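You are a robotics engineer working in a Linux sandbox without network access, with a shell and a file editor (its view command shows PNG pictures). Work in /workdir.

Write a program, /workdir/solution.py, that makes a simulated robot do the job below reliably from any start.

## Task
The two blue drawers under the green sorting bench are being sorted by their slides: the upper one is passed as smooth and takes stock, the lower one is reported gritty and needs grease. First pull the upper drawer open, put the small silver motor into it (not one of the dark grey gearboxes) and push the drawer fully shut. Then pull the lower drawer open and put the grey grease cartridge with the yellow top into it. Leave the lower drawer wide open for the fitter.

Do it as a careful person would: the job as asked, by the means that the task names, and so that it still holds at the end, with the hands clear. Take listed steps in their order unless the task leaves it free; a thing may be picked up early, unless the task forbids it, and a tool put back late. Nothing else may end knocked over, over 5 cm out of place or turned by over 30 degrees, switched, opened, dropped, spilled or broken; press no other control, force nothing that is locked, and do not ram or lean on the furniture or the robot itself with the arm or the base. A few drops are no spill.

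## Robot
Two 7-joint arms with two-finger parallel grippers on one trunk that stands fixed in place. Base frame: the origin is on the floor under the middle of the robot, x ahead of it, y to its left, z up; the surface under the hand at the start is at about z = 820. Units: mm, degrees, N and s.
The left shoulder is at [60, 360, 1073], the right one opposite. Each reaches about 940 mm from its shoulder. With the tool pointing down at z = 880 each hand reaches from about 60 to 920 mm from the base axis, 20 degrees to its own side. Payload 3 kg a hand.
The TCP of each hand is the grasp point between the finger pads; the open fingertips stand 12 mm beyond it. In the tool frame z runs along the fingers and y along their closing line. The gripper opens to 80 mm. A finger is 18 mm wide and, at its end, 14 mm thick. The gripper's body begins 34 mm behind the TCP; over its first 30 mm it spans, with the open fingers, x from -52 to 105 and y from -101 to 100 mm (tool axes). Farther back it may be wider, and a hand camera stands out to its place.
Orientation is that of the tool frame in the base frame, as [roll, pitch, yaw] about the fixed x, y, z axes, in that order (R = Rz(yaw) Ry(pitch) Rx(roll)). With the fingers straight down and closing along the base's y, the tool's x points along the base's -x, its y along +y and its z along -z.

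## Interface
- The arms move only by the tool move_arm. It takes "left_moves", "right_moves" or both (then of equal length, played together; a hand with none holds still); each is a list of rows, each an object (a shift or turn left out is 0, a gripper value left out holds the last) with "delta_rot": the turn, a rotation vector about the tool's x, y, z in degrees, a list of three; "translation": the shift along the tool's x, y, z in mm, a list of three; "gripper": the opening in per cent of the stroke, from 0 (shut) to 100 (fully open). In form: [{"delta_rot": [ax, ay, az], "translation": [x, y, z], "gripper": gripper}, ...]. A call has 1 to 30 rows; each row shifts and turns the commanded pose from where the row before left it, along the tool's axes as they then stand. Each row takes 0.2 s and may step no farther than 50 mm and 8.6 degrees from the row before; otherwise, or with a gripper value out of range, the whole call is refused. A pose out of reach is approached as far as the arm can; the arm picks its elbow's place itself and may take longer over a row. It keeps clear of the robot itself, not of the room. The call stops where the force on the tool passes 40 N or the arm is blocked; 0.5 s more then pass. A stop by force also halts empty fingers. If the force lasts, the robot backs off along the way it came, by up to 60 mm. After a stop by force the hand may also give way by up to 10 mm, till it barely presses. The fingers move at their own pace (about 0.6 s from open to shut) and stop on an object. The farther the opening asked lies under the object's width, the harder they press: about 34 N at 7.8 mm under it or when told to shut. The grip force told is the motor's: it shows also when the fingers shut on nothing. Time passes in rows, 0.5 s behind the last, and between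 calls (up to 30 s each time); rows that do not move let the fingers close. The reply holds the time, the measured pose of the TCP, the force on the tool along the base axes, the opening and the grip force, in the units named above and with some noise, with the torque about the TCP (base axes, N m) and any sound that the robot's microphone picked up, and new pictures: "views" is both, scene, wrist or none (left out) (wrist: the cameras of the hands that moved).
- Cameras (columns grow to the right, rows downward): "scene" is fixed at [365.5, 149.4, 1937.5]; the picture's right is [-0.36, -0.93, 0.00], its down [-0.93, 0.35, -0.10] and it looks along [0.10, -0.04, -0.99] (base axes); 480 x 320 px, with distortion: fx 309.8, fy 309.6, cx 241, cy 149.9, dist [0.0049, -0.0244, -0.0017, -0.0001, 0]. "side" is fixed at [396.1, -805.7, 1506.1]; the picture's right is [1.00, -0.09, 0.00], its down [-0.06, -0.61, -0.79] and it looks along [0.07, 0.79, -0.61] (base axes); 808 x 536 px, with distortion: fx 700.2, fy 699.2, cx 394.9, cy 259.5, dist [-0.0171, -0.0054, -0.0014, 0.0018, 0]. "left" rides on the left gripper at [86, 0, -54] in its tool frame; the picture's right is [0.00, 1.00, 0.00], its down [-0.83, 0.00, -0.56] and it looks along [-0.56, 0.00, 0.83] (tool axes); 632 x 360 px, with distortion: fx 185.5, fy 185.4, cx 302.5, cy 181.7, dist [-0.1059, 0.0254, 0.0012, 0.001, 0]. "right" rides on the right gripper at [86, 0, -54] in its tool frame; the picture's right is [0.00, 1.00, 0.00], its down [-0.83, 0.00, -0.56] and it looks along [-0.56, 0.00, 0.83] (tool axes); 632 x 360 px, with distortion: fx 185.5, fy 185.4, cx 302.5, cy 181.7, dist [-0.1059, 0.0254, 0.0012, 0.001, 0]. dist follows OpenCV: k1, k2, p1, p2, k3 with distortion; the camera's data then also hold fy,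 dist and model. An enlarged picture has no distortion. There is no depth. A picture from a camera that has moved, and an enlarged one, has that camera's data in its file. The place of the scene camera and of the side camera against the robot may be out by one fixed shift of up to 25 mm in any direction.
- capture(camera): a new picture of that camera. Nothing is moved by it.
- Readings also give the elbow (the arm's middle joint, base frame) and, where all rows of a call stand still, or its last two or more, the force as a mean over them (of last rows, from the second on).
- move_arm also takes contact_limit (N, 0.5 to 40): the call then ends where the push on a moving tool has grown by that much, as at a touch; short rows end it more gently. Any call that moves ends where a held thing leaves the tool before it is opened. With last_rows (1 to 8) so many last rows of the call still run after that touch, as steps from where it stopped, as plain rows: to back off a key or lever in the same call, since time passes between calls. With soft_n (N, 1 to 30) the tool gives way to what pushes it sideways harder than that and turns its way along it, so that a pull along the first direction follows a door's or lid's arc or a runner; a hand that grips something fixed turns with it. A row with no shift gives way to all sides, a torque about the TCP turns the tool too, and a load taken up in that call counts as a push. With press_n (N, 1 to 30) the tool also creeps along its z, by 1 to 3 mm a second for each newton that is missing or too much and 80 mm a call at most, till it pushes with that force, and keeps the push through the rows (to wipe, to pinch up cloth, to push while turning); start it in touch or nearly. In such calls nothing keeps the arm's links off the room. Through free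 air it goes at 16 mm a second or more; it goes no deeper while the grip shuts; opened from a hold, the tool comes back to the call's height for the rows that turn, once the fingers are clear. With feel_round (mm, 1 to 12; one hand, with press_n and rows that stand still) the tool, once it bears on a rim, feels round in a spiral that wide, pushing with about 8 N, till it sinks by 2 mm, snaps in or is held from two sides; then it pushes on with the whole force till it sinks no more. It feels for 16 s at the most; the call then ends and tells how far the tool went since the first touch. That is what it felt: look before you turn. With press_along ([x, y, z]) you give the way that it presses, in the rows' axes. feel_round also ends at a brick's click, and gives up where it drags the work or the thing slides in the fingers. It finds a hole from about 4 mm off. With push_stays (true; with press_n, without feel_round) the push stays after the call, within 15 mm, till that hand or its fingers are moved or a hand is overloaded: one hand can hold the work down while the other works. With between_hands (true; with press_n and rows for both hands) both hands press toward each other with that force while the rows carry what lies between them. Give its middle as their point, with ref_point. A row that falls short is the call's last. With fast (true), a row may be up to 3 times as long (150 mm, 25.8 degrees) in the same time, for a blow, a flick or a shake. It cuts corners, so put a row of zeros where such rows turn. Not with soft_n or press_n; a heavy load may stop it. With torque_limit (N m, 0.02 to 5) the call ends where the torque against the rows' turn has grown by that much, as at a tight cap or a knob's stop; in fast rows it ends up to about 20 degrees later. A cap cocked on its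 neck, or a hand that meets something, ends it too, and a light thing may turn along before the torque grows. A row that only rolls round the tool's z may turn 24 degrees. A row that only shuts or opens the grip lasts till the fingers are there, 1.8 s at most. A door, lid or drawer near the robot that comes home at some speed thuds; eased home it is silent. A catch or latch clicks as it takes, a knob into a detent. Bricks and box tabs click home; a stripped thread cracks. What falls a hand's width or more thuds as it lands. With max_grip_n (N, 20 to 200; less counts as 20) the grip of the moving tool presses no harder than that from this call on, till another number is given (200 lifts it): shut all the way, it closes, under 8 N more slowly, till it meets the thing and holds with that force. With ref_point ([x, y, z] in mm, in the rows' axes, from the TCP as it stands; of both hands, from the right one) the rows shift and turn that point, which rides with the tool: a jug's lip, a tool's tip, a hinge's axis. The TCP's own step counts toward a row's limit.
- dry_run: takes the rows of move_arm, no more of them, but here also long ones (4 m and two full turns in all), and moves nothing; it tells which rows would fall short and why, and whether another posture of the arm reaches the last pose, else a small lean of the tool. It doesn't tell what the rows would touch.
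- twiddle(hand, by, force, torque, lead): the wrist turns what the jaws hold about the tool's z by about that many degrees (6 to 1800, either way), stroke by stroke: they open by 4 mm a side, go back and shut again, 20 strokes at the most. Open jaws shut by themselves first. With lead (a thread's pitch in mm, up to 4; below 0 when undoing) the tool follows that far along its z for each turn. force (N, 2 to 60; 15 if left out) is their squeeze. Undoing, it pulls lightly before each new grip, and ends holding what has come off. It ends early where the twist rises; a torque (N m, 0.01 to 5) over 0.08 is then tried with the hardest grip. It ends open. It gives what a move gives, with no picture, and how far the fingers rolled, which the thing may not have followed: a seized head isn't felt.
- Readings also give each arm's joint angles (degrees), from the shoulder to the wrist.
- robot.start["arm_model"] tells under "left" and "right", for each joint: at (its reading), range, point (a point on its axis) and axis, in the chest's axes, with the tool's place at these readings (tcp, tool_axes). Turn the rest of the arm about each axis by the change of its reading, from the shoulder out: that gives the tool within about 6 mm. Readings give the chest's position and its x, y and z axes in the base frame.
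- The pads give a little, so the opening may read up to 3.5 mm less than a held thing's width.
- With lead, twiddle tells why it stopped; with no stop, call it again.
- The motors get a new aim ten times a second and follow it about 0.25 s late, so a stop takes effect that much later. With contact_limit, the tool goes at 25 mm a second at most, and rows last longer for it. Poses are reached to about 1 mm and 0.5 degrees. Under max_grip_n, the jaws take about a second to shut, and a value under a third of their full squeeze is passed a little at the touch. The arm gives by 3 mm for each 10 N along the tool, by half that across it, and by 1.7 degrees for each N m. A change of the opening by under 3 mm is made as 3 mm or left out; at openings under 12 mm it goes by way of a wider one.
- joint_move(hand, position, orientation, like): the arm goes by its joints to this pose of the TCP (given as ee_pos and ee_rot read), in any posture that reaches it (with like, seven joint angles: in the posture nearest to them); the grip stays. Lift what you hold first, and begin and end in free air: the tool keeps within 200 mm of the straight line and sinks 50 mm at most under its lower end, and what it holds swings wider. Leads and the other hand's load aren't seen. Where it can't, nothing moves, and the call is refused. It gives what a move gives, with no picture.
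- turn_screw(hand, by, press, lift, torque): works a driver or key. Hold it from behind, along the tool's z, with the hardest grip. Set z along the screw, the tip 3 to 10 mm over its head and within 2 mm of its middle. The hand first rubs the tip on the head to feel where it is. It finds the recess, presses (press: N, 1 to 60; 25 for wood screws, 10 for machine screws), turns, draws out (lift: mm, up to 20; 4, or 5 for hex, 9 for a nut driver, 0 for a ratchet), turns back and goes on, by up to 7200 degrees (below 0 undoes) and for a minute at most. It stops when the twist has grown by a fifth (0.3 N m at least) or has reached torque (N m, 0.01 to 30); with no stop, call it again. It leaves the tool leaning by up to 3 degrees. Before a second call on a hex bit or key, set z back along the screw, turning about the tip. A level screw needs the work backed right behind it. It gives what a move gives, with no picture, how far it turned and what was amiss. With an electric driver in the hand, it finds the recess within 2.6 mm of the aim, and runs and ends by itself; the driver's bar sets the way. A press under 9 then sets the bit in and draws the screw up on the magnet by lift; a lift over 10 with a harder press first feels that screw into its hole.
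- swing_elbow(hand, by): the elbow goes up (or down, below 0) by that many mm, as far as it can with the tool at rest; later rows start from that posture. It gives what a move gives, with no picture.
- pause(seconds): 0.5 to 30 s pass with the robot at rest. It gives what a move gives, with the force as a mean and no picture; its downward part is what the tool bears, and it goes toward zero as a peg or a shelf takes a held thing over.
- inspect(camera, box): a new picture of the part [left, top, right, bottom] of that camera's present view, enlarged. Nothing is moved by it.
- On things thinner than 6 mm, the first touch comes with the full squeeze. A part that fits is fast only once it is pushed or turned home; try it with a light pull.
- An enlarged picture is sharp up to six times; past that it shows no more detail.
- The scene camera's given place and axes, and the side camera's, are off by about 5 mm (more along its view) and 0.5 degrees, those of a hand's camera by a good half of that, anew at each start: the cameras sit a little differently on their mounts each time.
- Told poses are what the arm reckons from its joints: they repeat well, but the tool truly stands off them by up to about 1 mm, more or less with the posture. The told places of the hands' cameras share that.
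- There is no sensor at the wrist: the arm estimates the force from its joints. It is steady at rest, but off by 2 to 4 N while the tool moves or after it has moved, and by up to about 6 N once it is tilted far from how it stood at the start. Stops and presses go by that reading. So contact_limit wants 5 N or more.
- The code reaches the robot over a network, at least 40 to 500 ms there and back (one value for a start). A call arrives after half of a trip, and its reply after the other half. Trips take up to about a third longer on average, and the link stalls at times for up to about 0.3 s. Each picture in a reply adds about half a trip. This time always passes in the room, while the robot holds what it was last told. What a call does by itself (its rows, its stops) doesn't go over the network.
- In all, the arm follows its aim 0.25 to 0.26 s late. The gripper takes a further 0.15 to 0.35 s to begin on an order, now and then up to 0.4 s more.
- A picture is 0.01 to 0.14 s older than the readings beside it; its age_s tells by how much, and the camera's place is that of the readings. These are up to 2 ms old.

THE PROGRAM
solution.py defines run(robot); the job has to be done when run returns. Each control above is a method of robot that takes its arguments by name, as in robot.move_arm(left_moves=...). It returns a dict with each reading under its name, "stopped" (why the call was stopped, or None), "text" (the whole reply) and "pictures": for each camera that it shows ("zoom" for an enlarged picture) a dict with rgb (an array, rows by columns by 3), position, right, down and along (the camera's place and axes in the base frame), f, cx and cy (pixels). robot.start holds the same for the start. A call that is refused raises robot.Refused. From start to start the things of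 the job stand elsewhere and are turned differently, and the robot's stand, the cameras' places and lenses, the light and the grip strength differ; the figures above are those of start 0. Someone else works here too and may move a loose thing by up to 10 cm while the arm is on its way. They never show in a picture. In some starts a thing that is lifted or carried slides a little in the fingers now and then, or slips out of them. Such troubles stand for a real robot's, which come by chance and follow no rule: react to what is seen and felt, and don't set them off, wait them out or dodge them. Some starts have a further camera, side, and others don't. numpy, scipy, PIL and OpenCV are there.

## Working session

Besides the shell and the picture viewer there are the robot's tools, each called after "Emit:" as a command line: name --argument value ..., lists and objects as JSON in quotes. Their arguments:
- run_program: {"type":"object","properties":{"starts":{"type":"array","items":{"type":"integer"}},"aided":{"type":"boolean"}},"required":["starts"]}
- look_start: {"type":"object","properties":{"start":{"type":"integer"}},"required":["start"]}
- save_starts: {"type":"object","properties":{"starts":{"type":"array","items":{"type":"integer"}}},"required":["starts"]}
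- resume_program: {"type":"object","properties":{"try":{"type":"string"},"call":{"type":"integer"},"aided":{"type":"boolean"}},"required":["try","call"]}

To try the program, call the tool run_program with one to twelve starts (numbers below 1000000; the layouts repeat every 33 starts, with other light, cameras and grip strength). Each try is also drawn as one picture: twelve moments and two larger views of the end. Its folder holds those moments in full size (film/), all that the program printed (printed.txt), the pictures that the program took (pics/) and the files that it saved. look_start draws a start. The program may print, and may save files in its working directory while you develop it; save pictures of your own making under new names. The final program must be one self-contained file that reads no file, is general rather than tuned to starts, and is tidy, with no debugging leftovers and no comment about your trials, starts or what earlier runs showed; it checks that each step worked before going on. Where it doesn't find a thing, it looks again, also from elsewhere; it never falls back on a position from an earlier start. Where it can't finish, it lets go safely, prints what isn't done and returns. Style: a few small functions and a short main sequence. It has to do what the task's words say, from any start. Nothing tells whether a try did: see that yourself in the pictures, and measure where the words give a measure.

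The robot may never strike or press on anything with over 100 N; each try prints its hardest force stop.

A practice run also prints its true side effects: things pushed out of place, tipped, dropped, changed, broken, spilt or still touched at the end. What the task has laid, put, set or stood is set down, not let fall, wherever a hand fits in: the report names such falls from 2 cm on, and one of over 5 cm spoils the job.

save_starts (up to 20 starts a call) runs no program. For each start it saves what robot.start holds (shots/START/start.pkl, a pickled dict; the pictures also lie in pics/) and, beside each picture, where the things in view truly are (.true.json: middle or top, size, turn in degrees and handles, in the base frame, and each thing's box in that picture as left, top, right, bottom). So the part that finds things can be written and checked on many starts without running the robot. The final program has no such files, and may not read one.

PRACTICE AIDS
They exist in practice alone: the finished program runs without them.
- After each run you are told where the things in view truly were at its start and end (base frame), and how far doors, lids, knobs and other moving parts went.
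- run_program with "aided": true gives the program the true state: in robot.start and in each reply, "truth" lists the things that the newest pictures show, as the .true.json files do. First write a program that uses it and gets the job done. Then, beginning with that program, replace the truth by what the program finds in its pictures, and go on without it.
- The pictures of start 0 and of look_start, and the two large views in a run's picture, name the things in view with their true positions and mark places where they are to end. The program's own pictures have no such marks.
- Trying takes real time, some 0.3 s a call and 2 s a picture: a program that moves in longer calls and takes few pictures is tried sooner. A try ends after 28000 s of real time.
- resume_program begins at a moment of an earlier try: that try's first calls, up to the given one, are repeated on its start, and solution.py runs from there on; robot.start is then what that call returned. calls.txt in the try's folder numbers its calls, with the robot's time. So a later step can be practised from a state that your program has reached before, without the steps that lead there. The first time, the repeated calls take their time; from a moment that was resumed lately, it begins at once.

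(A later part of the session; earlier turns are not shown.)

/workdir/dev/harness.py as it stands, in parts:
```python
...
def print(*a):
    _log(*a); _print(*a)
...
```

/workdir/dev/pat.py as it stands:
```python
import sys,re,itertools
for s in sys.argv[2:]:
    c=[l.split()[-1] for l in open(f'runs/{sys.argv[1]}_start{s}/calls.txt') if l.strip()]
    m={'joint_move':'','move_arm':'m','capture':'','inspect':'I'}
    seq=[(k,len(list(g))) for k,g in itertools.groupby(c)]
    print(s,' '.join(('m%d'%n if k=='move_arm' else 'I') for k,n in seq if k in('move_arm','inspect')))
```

Emit:
run_program --starts '[116,117,118,119,120,121,122,123,124,125,126,127]'

```text
start 116: the program ran to its end; ended at 248 s after 133 calls; force stops 0; side effects: none; picture: runs/029_start116/film.png
truly, at the start (base frame, mm): sorting bench upper drawer middle [687.0, -220.0, 680.0], slid to 0.0 (shut 0.0, open 416.0); pinion motor middle [674.0, -533.0, 841.0], turned -32.0 degrees; sorting bench second drawer middle [687.0, -220.0, 547.0], slid to 0.0 (shut 0.0, open 416.0); grease cartridge middle [646.0, -117.0, 865.0], turned -120.0 degrees; parts tray middle [695.0, -412.0, 828.0], turned -135.0 degrees; brass pulley middle [952.0, 154.0, 831.0], turned -38.0 degrees; brass pulley middle [978.0, 182.0, 831.0], turned 158.0 degrees; brass pulley middle [980.0, 122.0, 831.0], turned -129.0 degrees; parts bin middle [997.0, 106.0, 855.0], turned -135.0 degrees
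truly, at the end (base frame, mm): sorting bench upper drawer middle [687.0, -220.0, 680.0], slid to 0.0 (shut 0.0, open 416.0); pinion motor middle [655.0, -180.0, 665.0], turned 30.0 degrees; sorting bench second drawer middle [402.0, 65.0, 547.0], slid to 403.9 (shut 0.0, open 416.0); grease cartridge middle [399.0, 68.0, 559.0], turned -120.0 degrees; sorting bench second drawer floor top [457.0, 10.0, 514.0], turned -135.0 degrees; tote box middle [767.0, -696.0, 1332.0], turned -137.0 degrees
truly, parts that move: sorting bench upper drawer slides from 0 (shut) to 416 (open) mm: 0 at the start, 0 to 304.7 on the way, 0 at the end; sorting bench second drawer slides from 0 (shut) to 416 (open) mm: 0 at the start, 0 to 403.9 on the way, 403.9 at the end

start 117: the program ran to its end; ended at 309 s after 164 calls; force stops 0; side effects: none; picture: runs/029_start117/film.png
truly, at the start (base frame, mm): sorting bench upper drawer middle [786.0, 404.0, 680.0], slid to 0.0 (shut 0.0, open 416.0); pinion motor middle [941.0, 247.0, 841.0], turned -149.0 degrees; sorting bench second drawer middle [786.0, 404.0, 547.0], slid to 0.0 (shut 0.0, open 416.0); grease cartridge middle [828.0, 570.0, 865.0], turned -118.0 degrees; brass pulley middle [473.0, 672.0, 831.0], turned 58.0 degrees; brass pulley middle [384.0, 695.0, 831.0], turned -112.0 degrees; brass pulley middle [445.0, 697.0, 831.0], turned -39.0 degrees; parts bin middle [460.0, 714.0, 855.0], turned -45.0 degrees; brass pulley middle [504.0, 702.0, 831.0], turned -90.0 degrees; brass pulley middle [414.0, 727.0, 831.0], turned -66.0 degrees; brass pulley middle [476.0, 731.0, 831.0], turned -172.0 degrees; brass pulley middle [535.0, 732.0, 831.0], turned 97.0 degrees; brass pulley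 middle [447.0, 757.0, 831.0], turned 134.0 degrees; brass pulley middle [508.0, 761.0, 831.0], turned 153.0 degrees
truly, at the end (base frame, mm): sorting bench upper drawer middle [786.0, 404.0, 680.0], slid to -0.0 (shut 0.0, open 416.0); pinion motor middle [755.0, 375.0, 665.0], turned -167.0 degrees; sorting bench upper drawer floor top [842.0, 459.0, 647.0], turned -45.0 degrees; sorting bench second drawer middle [502.0, 120.0, 547.0], slid to 402.2 (shut 0.0, open 416.0); grease cartridge middle [495.0, 116.0, 559.0], turned -162.0 degrees; sorting bench second drawer floor top [557.0, 175.0, 514.0], turned -45.0 degrees
truly, parts that move: sorting bench upper drawer slides from 0 (shut) to 416 (open) mm: 0 at the start, 0 to 335.2 on the way, -0 at the end; sorting bench second drawer slides from 0 (shut) to 416 (open) mm: 0 at the start, 0 to 402.2 on the way, 402.2 at the end

start 118: the program ran to its end; ended at 277 s after 130 calls; force stops 0; side effects: none; picture: runs/029_start118/film.png
truly, at the start (base frame, mm): sorting bench upper drawer middle [716.0, 404.0, 680.0], slid to 0.0 (shut 0.0, open 416.0); pinion motor middle [916.0, 285.0, 841.0], turned 109.0 degrees; sorting bench second drawer middle [716.0, 404.0, 547.0], slid to 0.0 (shut 0.0, open 416.0); grease cartridge middle [566.0, 509.0, 865.0], turned -117.0 degrees; brass pulley middle [342.0, 669.0, 831.0], turned 52.0 degrees; parts bin middle [389.0, 714.0, 855.0], turned -45.0 degrees; brass pulley middle [374.0, 697.0, 831.0], turned -39.0 degrees; brass pulley middle [405.0, 731.0, 831.0], turned -172.0 degrees; parts tray middle [863.0, 368.0, 828.0], turned -45.0 degrees; brass pulley middle [314.0, 695.0, 831.0], turned -112.0 degrees; brass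 pulley middle [437.0, 761.0, 831.0], turned 153.0 degrees; brass pulley middle [343.0, 727.0, 831.0], turned -66.0 degrees; brass pulley middle [376.0, 757.0, 831.0], turned 134.0 degrees
truly, at the end (base frame, mm): sorting bench upper drawer middle [716.0, 404.0, 680.0], slid to -0.0 (shut 0.0, open 416.0); pinion motor middle [688.0, 374.0, 665.0], turned 89.0 degrees; sorting bench second drawer middle [429.0, 118.0, 547.0], slid to 405.1 (shut 0.0, open 416.0); grease cartridge middle [424.0, 113.0, 559.0], turned -166.0 degrees; sorting bench second drawer floor top [484.0, 173.0, 514.0], turned -45.0 degrees
truly, parts that move: sorting bench upper drawer slides from 0 (shut) to 416 (open) mm: 0 at the start, 0 to 333.3 on the way, -0 at the end; sorting bench second drawer slides from 0 (shut) to 416 (open) mm: 0 at the start, 0 to 405.1 on the way, 405.1 at the end

start 119: the program ran to its end; ended at 234 s after 120 calls; force stops 0; side effects: none; picture: runs/029_start119/film.png
truly, at the start (base frame, mm): sorting bench upper drawer middle [786.0, 192.0, 680.0], slid to 0.0 (shut 0.0, open 416.0); pinion motor middle [852.0, 123.0, 841.0], turned 47.0 degrees; sorting bench second drawer middle [786.0, 192.0, 547.0], slid to 0.0 (shut 0.0, open 416.0); grease cartridge middle [614.0, 345.0, 865.0], turned 105.0 degrees; parts tray middle [868.0, 136.0, 828.0], turned -45.0 degrees; parts bin middle [460.0, 502.0, 855.0], turned -45.0 degrees; brass pulley middle [445.0, 485.0, 831.0], turned -39.0 degrees; brass pulley middle [413.0, 457.0, 831.0], turned 52.0 degrees; brass pulley middle [476.0, 519.0, 831.0], turned -172.0 degrees; brass pulley middle [508.0, 549.0, 831.0], turned 153.0 degrees; brass pulley middle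 [384.0, 483.0, 831.0], turned -112.0 degrees; brass pulley middle [414.0, 515.0, 831.0], turned -66.0 degrees; brass pulley middle [446.0, 545.0, 831.0], turned 134.0 degrees; brass pulley middle [478.0, 579.0, 831.0], turned -69.0 degrees
truly, at the end (base frame, mm): sorting bench upper drawer middle [786.0, 192.0, 680.0], slid to 0.0 (shut 0.0, open 416.0); pinion motor middle [758.0, 162.0, 665.0], turned 19.0 degrees; sorting bench second drawer middle [502.0, -92.0, 547.0], slid to 402.0 (shut 0.0, open 416.0); grease cartridge middle [499.0, -100.0, 559.0], turned 60.0 degrees; sorting bench second drawer floor top [557.0, -37.0, 514.0], turned -45.0 degrees
truly, parts that move: sorting bench upper drawer slides from 0 (shut) to 416 (open) mm: 0 at the start, 0 to 336.4 on the way, 0 at the end; sorting bench second drawer slides from 0 (shut) to 416 (open) mm: 0 at the start, 0 to 402 on the way, 402 at the end

start 120: the program ran to its end; ended at 255 s after 123 calls; force stops 0; side effects: none; picture: runs/029_start120/film.png
truly, at the start (base frame, mm): sorting bench upper drawer middle [716.0, 192.0, 680.0], slid to 0.0 (shut 0.0, open 416.0); pinion motor middle [753.0, 143.0, 841.0], turned -142.0 degrees; sorting bench second drawer middle [716.0, 192.0, 547.0], slid to 0.0 (shut 0.0, open 416.0); grease cartridge middle [443.0, 194.0, 865.0], turned 153.0 degrees; parts tray middle [774.0, 159.0, 828.0], turned -45.0 degrees; parts bin middle [389.0, 502.0, 855.0], turned -45.0 degrees; brass pulley middle [374.0, 485.0, 831.0], turned -39.0 degrees; brass pulley middle [405.0, 519.0, 831.0], turned -172.0 degrees; brass pulley middle [437.0, 549.0, 831.0], turned 153.0 degrees
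truly, at the end (base frame, mm): sorting bench upper drawer middle [716.0, 192.0, 680.0], slid to -0.0 (shut 0.0, open 416.0); pinion motor middle [689.0, 166.0, 665.0], turned -176.0 degrees; sorting bench second drawer middle [428.0, -95.0, 547.0], slid to 406.2 (shut 0.0, open 416.0); grease cartridge middle [427.0, -96.0, 559.0], turned 126.0 degrees; sorting bench second drawer floor top [484.0, -40.0, 514.0], turned -45.0 degrees
truly, parts that move: sorting bench upper drawer slides from 0 (shut) to 416 (open) mm: 0 at the start, 0 to 334.9 on the way, -0 at the end; sorting bench second drawer slides from 0 (shut) to 416 (open) mm: 0 at the start, 0 to 406.2 on the way, 406.2 at the end

start 121: the program ran to its end; ended at 243 s after 123 calls; force stops 0; side effects: none; picture: runs/029_start121/film.png
truly, at the start (base frame, mm): sorting bench upper drawer middle [786.0, 334.0, 680.0], slid to 0.0 (shut 0.0, open 416.0); pinion motor middle [938.0, 179.0, 841.0], turned 148.0 degrees; sorting bench second drawer middle [786.0, 334.0, 547.0], slid to 0.0 (shut 0.0, open 416.0); grease cartridge middle [590.0, 259.0, 865.0], turned 157.0 degrees; parts tray middle [822.0, 186.0, 828.0], turned -45.0 degrees; brass pulley middle [445.0, 626.0, 831.0], turned -39.0 degrees; parts bin middle [460.0, 643.0, 855.0], turned -45.0 degrees
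truly, at the end (base frame, mm): sorting bench upper drawer middle [786.0, 334.0, 680.0], slid to 0.0 (shut 0.0, open 416.0); pinion motor middle [836.0, 225.0, 665.0], turned 126.0 degrees; sorting bench second drawer middle [501.0, 48.0, 547.0], slid to 403.3 (shut 0.0, open 416.0); grease cartridge middle [494.0, 43.0, 559.0], turned 132.0 degrees; sorting bench second drawer floor top [556.0, 104.0, 514.0], turned -45.0 degrees
truly, parts that move: sorting bench upper drawer slides from 0 (shut) to 416 (open) mm: 0 at the start, 0 to 336.6 on the way, 0 at the end; sorting bench second drawer slides from 0 (shut) to 416 (open) mm: 0 at the start, 0 to 403.3 on the way, 403.3 at the end

start 122: the program ran to its end; ended at 233 s after 120 calls; force stops 0; side effects: none; picture: runs/029_start122/film.png
truly, at the start (base frame, mm): sorting bench upper drawer middle [716.0, 334.0, 680.0], slid to 0.0 (shut 0.0, open 416.0); pinion motor middle [822.0, 152.0, 841.0], turned 54.0 degrees; sorting bench second drawer middle [716.0, 334.0, 547.0], slid to 0.0 (shut 0.0, open 416.0); grease cartridge middle [488.0, 301.0, 865.0], turned 32.0 degrees; brass pulley middle [369.0, 568.0, 831.0], turned 138.0 degrees; brass pulley middle [402.0, 601.0, 831.0], turned 58.0 degrees; brass pulley middle [342.0, 599.0, 831.0], turned 52.0 degrees; brass pulley middle [433.0, 632.0, 831.0], turned -90.0 degrees
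truly, at the end (base frame, mm): sorting bench upper drawer middle [716.0, 334.0, 680.0], slid to -0.0 (shut 0.0, open 416.0); pinion motor middle [689.0, 304.0, 665.0], turned 32.0 degrees; sorting bench second drawer middle [429.0, 47.0, 547.0], slid to 405.2 (shut 0.0, open 416.0); grease cartridge middle [425.0, 44.0, 559.0], turned -1.0 degrees; sorting bench second drawer floor top [484.0, 102.0, 514.0], turned -45.0 degrees
truly, parts that move: sorting bench upper drawer slides from 0 (shut) to 416 (open) mm: 0 at the start, 0 to 336.1 on the way, -0 at the end; sorting bench second drawer slides from 0 (shut) to 416 (open) mm: 0 at the start, 0 to 405.2 on the way, 405.2 at the end

start 123: the program ran to its end; ended at 283 s after 129 calls; force stops 0; side effects: none; picture: runs/029_start123/film.png
truly, at the start (base frame, mm): sorting bench upper drawer middle [786.0, 334.0, 680.0], slid to 0.0 (shut 0.0, open 416.0); pinion motor middle [783.0, 205.0, 841.0], turned 84.0 degrees; sorting bench second drawer middle [786.0, 334.0, 547.0], slid to 0.0 (shut 0.0, open 416.0); grease cartridge middle [651.0, 230.0, 865.0], turned 108.0 degrees; brass pulley middle [473.0, 601.0, 831.0], turned 58.0 degrees; brass pulley middle [413.0, 599.0, 831.0], turned 52.0 degrees; brass pulley middle [504.0, 632.0, 831.0], turned -90.0 degrees; brass pulley middle [445.0, 626.0, 831.0], turned -39.0 degrees; parts bin middle [460.0, 643.0, 855.0], turned -45.0 degrees; brass pulley middle [384.0, 624.0, 831.0], turned -112.0 degrees; brass pulley middle [476.0, 660.0, 831.0], turned -172.0 degrees; brass pulley middle [535.0, 661.0, 831.0], turned 97.0 degrees; brass pulley middle [414.0, 656.0, 831.0], turned -66.0 degrees; brass pulley middle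 [508.0, 690.0, 831.0], turned 153.0 degrees; brass pulley middle [446.0, 686.0, 831.0], turned 134.0 degrees
truly, at the end (base frame, mm): sorting bench upper drawer middle [786.0, 334.0, 680.0], slid to -0.0 (shut 0.0, open 416.0); pinion motor middle [797.0, 263.0, 665.0], turned 62.0 degrees; sorting bench second drawer middle [500.0, 47.0, 547.0], slid to 405.3 (shut 0.0, open 416.0); grease cartridge middle [492.0, 46.0, 559.0], turned 85.0 degrees; sorting bench second drawer floor top [555.0, 102.0, 514.0], turned -45.0 degrees
truly, parts that move: sorting bench upper drawer slides from 0 (shut) to 416 (open) mm: 0 at the start, 0 to 335.9 on the way, -0 at the end; sorting bench second drawer slides from 0 (shut) to 416 (open) mm: 0 at the start, 0 to 405.3 on the way, 405.3 at the end

start 124: the program ran to its end; ended at 274 s after 153 calls; force stops 0; side effects: none; picture: runs/029_start124/film.png
truly, at the start (base frame, mm): sorting bench upper drawer middle [786.0, 334.0, 680.0], slid to 0.0 (shut 0.0, open 416.0); pinion motor middle [887.0, 184.0, 841.0], turned 75.0 degrees; sorting bench second drawer middle [786.0, 334.0, 547.0], slid to 0.0 (shut 0.0, open 416.0); grease cartridge middle [672.0, 337.0, 865.0], turned 172.0 degrees; brass pulley middle [439.0, 569.0, 831.0], turned 138.0 degrees; brass pulley middle [473.0, 601.0, 831.0], turned 58.0 degrees; brass pulley middle [504.0, 632.0, 831.0], turned -90.0 degrees; parts bin middle [460.0, 643.0, 855.0], turned -45.0 degrees; brass pulley middle [412.0, 599.0, 831.0], turned 52.0 degrees; brass pulley middle [445.0, 626.0, 831.0], turned -39.0 degrees; brass pulley middle [535.0, 661.0, 831.0], turned 97.0 degrees; brass pulley middle [476.0, 660.0, 831.0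], turned -172.0 degrees; brass pulley middle [384.0, 624.0, 831.0], turned -112.0 degrees; brass pulley middle [414.0, 656.0, 831.0], turned -66.0 degrees; brass pulley middle [508.0, 690.0, 831.0], turned 153.0 degrees; brass pulley middle [446.0, 686.0, 831.0], turned 134.0 degrees
truly, at the end (base frame, mm): sorting bench upper drawer middle [786.0, 334.0, 680.0], slid to -0.0 (shut 0.0, open 416.0); pinion motor middle [758.0, 305.0, 665.0], turned 60.0 degrees; sorting bench upper drawer floor top [841.0, 389.0, 647.0], turned -45.0 degrees; sorting bench second drawer middle [513.0, 60.0, 547.0], slid to 386.5 (shut 0.0, open 416.0); grease cartridge middle [513.0, 43.0, 559.0], turned 147.0 degrees; sorting bench second drawer floor top [568.0, 116.0, 514.0], turned -45.0 degrees
truly, parts that move: sorting bench upper drawer slides from 0 (shut) to 416 (open) mm: 0 at the start, 0 to 333.9 on the way, -0 at the end; sorting bench second drawer slides from 0 (shut) to 416 (open) mm: 0 at the start, 0 to 386.5 on the way, 386.5 at the end

start 125: the program ran to its end; ended at 297 s after 148 calls; force stops 0; side effects: none; picture: runs/029_start125/film.png
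truly, at the start (base frame, mm): sorting bench upper drawer middle [822.0, 369.0, 680.0], slid to 0.0 (shut 0.0, open 416.0); pinion motor middle [809.0, 309.0, 841.0], turned -4.0 degrees; sorting bench second drawer middle [822.0, 369.0, 547.0], slid to 0.0 (shut 0.0, open 416.0); grease cartridge middle [695.0, 415.0, 865.0], turned -175.0 degrees; brass pulley middle [508.0, 636.0, 831.0], turned 58.0 degrees; brass pulley middle [480.0, 661.0, 831.0], turned -39.0 degrees; parts bin middle [495.0, 679.0, 855.0], turned -45.0 degrees; brass pulley middle [539.0, 667.0, 831.0], turned -90.0 degrees; brass pulley middle [449.0, 691.0, 831.0], turned -66.0 degrees; brass pulley middle [511.0, 696.0, 831.0], turned -172.0 degrees; brass pulley middle [570.0, 696.0, 831.0], turned 97.0 degrees; brass pulley middle [482.0, 721.0, 831.0], turned 134.0 degrees; brass pulley middle [543.0, 726.0, 831.0], turned 153.0 degrees; brass pulley middle [513.0, 756.0, 831.0], turned -69.0 degrees
truly, at the end (base frame, mm): sorting bench upper drawer middle [822.0, 369.0, 680.0], slid to 0.0 (shut 0.0, open 416.0); pinion motor middle [795.0, 338.0, 665.0], turned -28.0 degrees; sorting bench second drawer middle [537.0, 85.0, 547.0], slid to 402.3 (shut 0.0, open 416.0); grease cartridge middle [532.0, 77.0, 559.0], turned 149.0 degrees; sorting bench second drawer floor top [592.0, 140.0, 514.0], turned -45.0 degrees
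truly, parts that move: sorting bench upper drawer slides from 0 (shut) to 416 (open) mm: 0 at the start, 0 to 337 on the way, 0 at the end; sorting bench second drawer slides from 0 (shut) to 416 (open) mm: 0 at the start, 0 to 402.3 on the way, 402.3 at the end

start 126: the program ran to its end; ended at 242 s after 120 calls; force stops 0; side effects: none; picture: runs/029_start126/film.png
truly, at the start (base frame, mm): sorting bench upper drawer middle [751.0, 227.0, 680.0], slid to 0.0 (shut 0.0, open 416.0); pinion motor middle [712.0, 143.0, 841.0], turned -91.0 degrees; sorting bench second drawer middle [751.0, 227.0, 547.0], slid to 0.0 (shut 0.0, open 416.0); grease cartridge middle [565.0, 305.0, 865.0], turned -38.0 degrees; brass pulley middle [404.0, 462.0, 831.0], turned 138.0 degrees; brass pulley middle [437.0, 495.0, 831.0], turned 58.0 degrees; brass pulley middle [377.0, 493.0, 831.0], turned 52.0 degrees; brass pulley middle [468.0, 526.0, 831.0], turned -90.0 degrees; brass pulley middle [409.0, 520.0, 831.0], turned -39.0 degrees; parts bin middle [424.0, 537.0, 855.0], turned -45.0 degrees; parts tray middle [795.0, 88.0, 828.0], turned -45.0 degrees; brass pulley middle [349.0, 518.0, 831.0], turned -112.0 degrees; brass pulley middle [499.0, 555.0, 831.0], turned 97.0 degrees; brass pulley middle [441.0, 554.0, 831.0], turned -172.0 degrees; brass pulley middle [378.0, 550.0, 831.0], turned -66.0 degrees; brass pulley middle [473.0, 584.0, 831.0], turned 153.0 degrees
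truly, at the end (base frame, mm): sorting bench upper drawer middle [751.0, 227.0, 680.0], slid to -0.0 (shut 0.0, open 416.0); pinion motor middle [724.0, 197.0, 665.0], turned -115.0 degrees; sorting bench second drawer middle [465.0, -59.0, 547.0], slid to 404.8 (shut 0.0, open 416.0); grease cartridge middle [461.0, -64.0, 559.0], turned -78.0 degrees; sorting bench second drawer floor top [520.0, -3.0, 514.0], turned -45.0 degrees
truly, parts that move: sorting bench upper drawer slides from 0 (shut) to 416 (open) mm: 0 at the start, 0 to 335 on the way, -0 at the end; sorting bench second drawer slides from 0 (shut) to 416 (open) mm: 0 at the start, 0 to 404.8 on the way, 404.8 at the end

start 127: the program ran to its end; ended at 353 s after 148 calls; force stops 0; side effects: none; picture: runs/029_start127/film.png
truly, at the start (base frame, mm): sorting bench upper drawer middle [857.0, 334.0, 680.0], slid to 0.0 (shut 0.0, open 416.0); pinion motor middle [963.0, 263.0, 841.0], turned 44.0 degrees; sorting bench second drawer middle [857.0, 334.0, 547.0], slid to 0.0 (shut 0.0, open 416.0); grease cartridge middle [819.0, 525.0, 865.0], turned 141.0 degrees; brass pulley middle [510.0, 569.0, 831.0], turned 138.0 degrees; brass pulley middle [483.0, 599.0, 831.0], turned 52.0 degrees; brass pulley middle [543.0, 601.0, 831.0], turned 58.0 degrees; brass pulley middle [455.0, 624.0, 831.0], turned -112.0 degrees; brass pulley middle [515.0, 626.0, 831.0], turned -39.0 degrees; parts bin middle [530.0, 643.0, 855.0], turned -45.0 degrees; brass pulley middle [574.0, 632.0, 831.0], turned -90.0 degrees; brass pulley middle [484.0, 656.0, 831.0], turned -66.0 degrees; brass pulley middle [547.0, 660.0, 831.0], turned -172.0 degrees; brass pulley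 middle [517.0, 686.0, 831.0], turned 134.0 degrees; brass pulley middle [605.0, 661.0, 831.0], turned 97.0 degrees; brass pulley middle [579.0, 690.0, 831.0], turned 153.0 degrees
truly, at the end (base frame, mm): sorting bench upper drawer middle [857.0, 334.0, 680.0], slid to 0.0 (shut 0.0, open 416.0); pinion motor middle [943.0, 253.0, 665.0], turned 8.0 degrees; sorting bench second drawer middle [571.0, 47.0, 547.0], slid to 404.9 (shut 0.0, open 416.0); grease cartridge middle [569.0, 44.0, 559.0], turned 97.0 degrees; sorting bench second drawer floor top [626.0, 103.0, 514.0], turned -45.0 degrees
truly, parts that move: sorting bench upper drawer slides from 0 (shut) to 416 (open) mm: 0 at the start, 0 to 335 on the way, 0 at the end; sorting bench second drawer slides from 0 (shut) to 416 (open) mm: 0 at the start, 0 to 404.9 on the way, 404.9 at the end
```

```bash
cd /workdir && python3 dev/pat.py 029 $(seq 116 127); python3 dev/pat.py 028 104 109; cat runs/029_start*/printed.txt runs/028_start*/printed.txt; for s in 117 124 125; do echo "== $s"; python3 - <<E
L=[l.split() for l in open('runs/029_start$s/calls.txt')]
out=[]
prev=0
for l in L:
    n,t,k=l[0],float(l[1]),l[3]
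    if k in('move_arm','inspect'): out.append(f"{n}{'I' if k=='inspect' else ''}:{t-prev:.1f}")
    prev=t
print(' '.join(out))
E
done; md5sum solution.py runs/029_start127/solution.py
```

```text
116 I I m7 I I I I I m2 I m9 I I m8 m7 I I m2 I m9 I I
117 I I I I I m7 I I m2 I m9 I I m8 m7 m7 I I m2 I m9 I I
118 I I I m7 I I m2 I m9 I I m8 m7 m7 I I m2 I m9 I I
119 I I m7 I I m2 I m9 I I m8 m7 I I m2 I m9 I I
120 I I m7 I I m2 I m9 I I m8 m7 I I m2 I m9 I I
121 I I m7 I I m2 I m9 I I m8 m7 I I m2 I m9 I I
122 I I m7 I I m2 I m9 I I m8 m7 I I m2 I m9 I I
123 I I m7 I I m2 I m8 I I m8 m7 I I m2 I m9 I I
124 I I m7 I I m2 I m8 I I m2 I m9 I I m8 m7 I I m2 I m9 I I
125 I I m7 I I m2 I m8 I I m8 m7 m7 I I m2 I m9 I I
126 I I m7 I I m2 I m8 I I m8 m7 I I m2 I m9 I I
127 I I I m7 I I m2 I m9 I I m8 m7 m7 I I m2 I m9 I I
104 I I m7 I I m2 I m9 I I m8 m7 m7 I I m2 I m8 I I
109 I I m7 I I m2 I m8 I I m8 m7 I I m2 I m9 I I
== 117
6I:0.1 10I:0.1 17I:0.2 20I:0.2 24I:0.1 32:1.4 33:0.8 34:3.0 35:2.2 36:6.6 37:2.2 38:1.4 46I:0.2 54I:0.1 56:1.2 57:0.8 59I:0.1 60:2.2 61:2.0 62:1.8 63:6.6 64:1.8 65:4.7 66:1.4 67:1.6 68:0.9 77I:0.1 80I:0.2 85:1.0 86:0.8 87:3.0 88:2.2 89:6.6 90:5.0 91:1.4 92:1.5 100:1.2 101:0.8 102:3.0 103:2.4 104:6.6 105:1.9 106:1.4 114:1.0 115:0.8 116:3.0 117:2.2 118:4.2 119:1.8 120:1.4 129I:0.1 132I:0.1 135:1.4 136:0.8 138I:0.1 139:2.3 140:2.0 141:1.9 142:7.4 143:4.2 144:4.6 145:1.6 146:1.4 147:1.0 156I:0.1 162I:0.1
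== 124
5I:0.1 8I:0.1 15:1.4 16:0.8 17:3.0 18:2.2 19:6.6 20:1.8 21:1.4 29I:0.2 36I:0.1 39:1.2 40:0.8 42I:0.1 43:2.3 44:2.0 45:1.6 46:1.3 47:1.0 48:1.6 49:1.4 50:1.1 53I:0.2 57I:0.1 60:1.4 61:0.8 63I:0.1 64:2.3 65:2.2 66:1.6 67:6.6 68:1.2 69:4.7 70:1.4 71:1.4 72:1.0 80I:0.2 83I:0.1 88:1.0 89:0.8 90:3.1 91:2.2 92:6.6 93:4.5 94:1.4 95:1.4 101:1.0 102:0.8 103:3.0 104:2.2 105:6.6 106:1.8 107:1.4 114I:0.1 117I:0.2 124:1.2 125:0.8 127I:0.1 128:2.5 129:2.0 130:1.6 131:6.6 132:1.8 133:2.3 134:1.6 135:1.4 136:1.0 144I:0.2 151I:0.1
== 125
6I:0.3 10I:0.2 17:1.5 18:0.9 19:3.8 20:2.4 21:6.7 22:1.9 23:1.5 32I:0.2 35I:0.3 38:1.5 39:0.9 41I:0.2 42:2.4 43:2.1 44:2.0 45:6.5 46:4.7 47:1.5 48:1.5 49:1.0 55I:0.3 58I:0.3 65:1.0 66:0.9 67:3.1 68:2.3 69:6.7 70:4.6 71:1.5 72:2.2 81:2.2 82:0.9 83:3.1 84:2.4 85:6.7 86:1.9 87:1.5 96:1.1 97:0.9 98:3.1 99:2.3 100:3.9 101:1.9 102:1.4 110I:0.3 113I:0.4 118:1.7 119:0.8 121I:0.3 122:2.3 123:2.1 124:1.9 125:6.6 126:2.9 127:4.5 128:1.5 129:1.5 130:1.1 139I:0.3 146I:0.4
9e90c16b94423e1020a5ba2841854e73  solution.py
9e90c16b94423e1020a5ba2841854e73  runs/029_start127/solution.py
```

View /workdir/runs/029_start124/film.png

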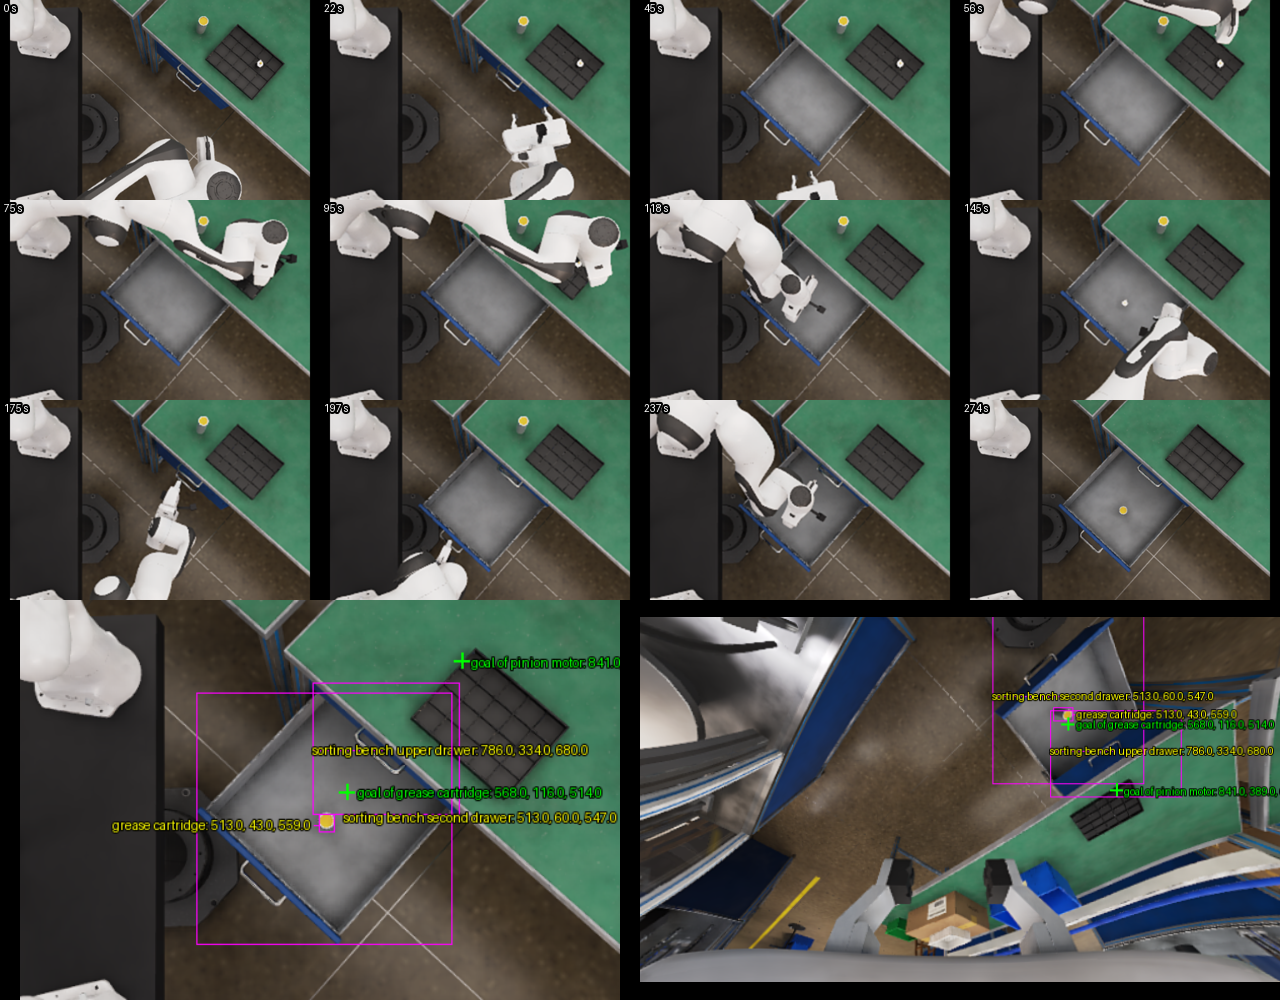

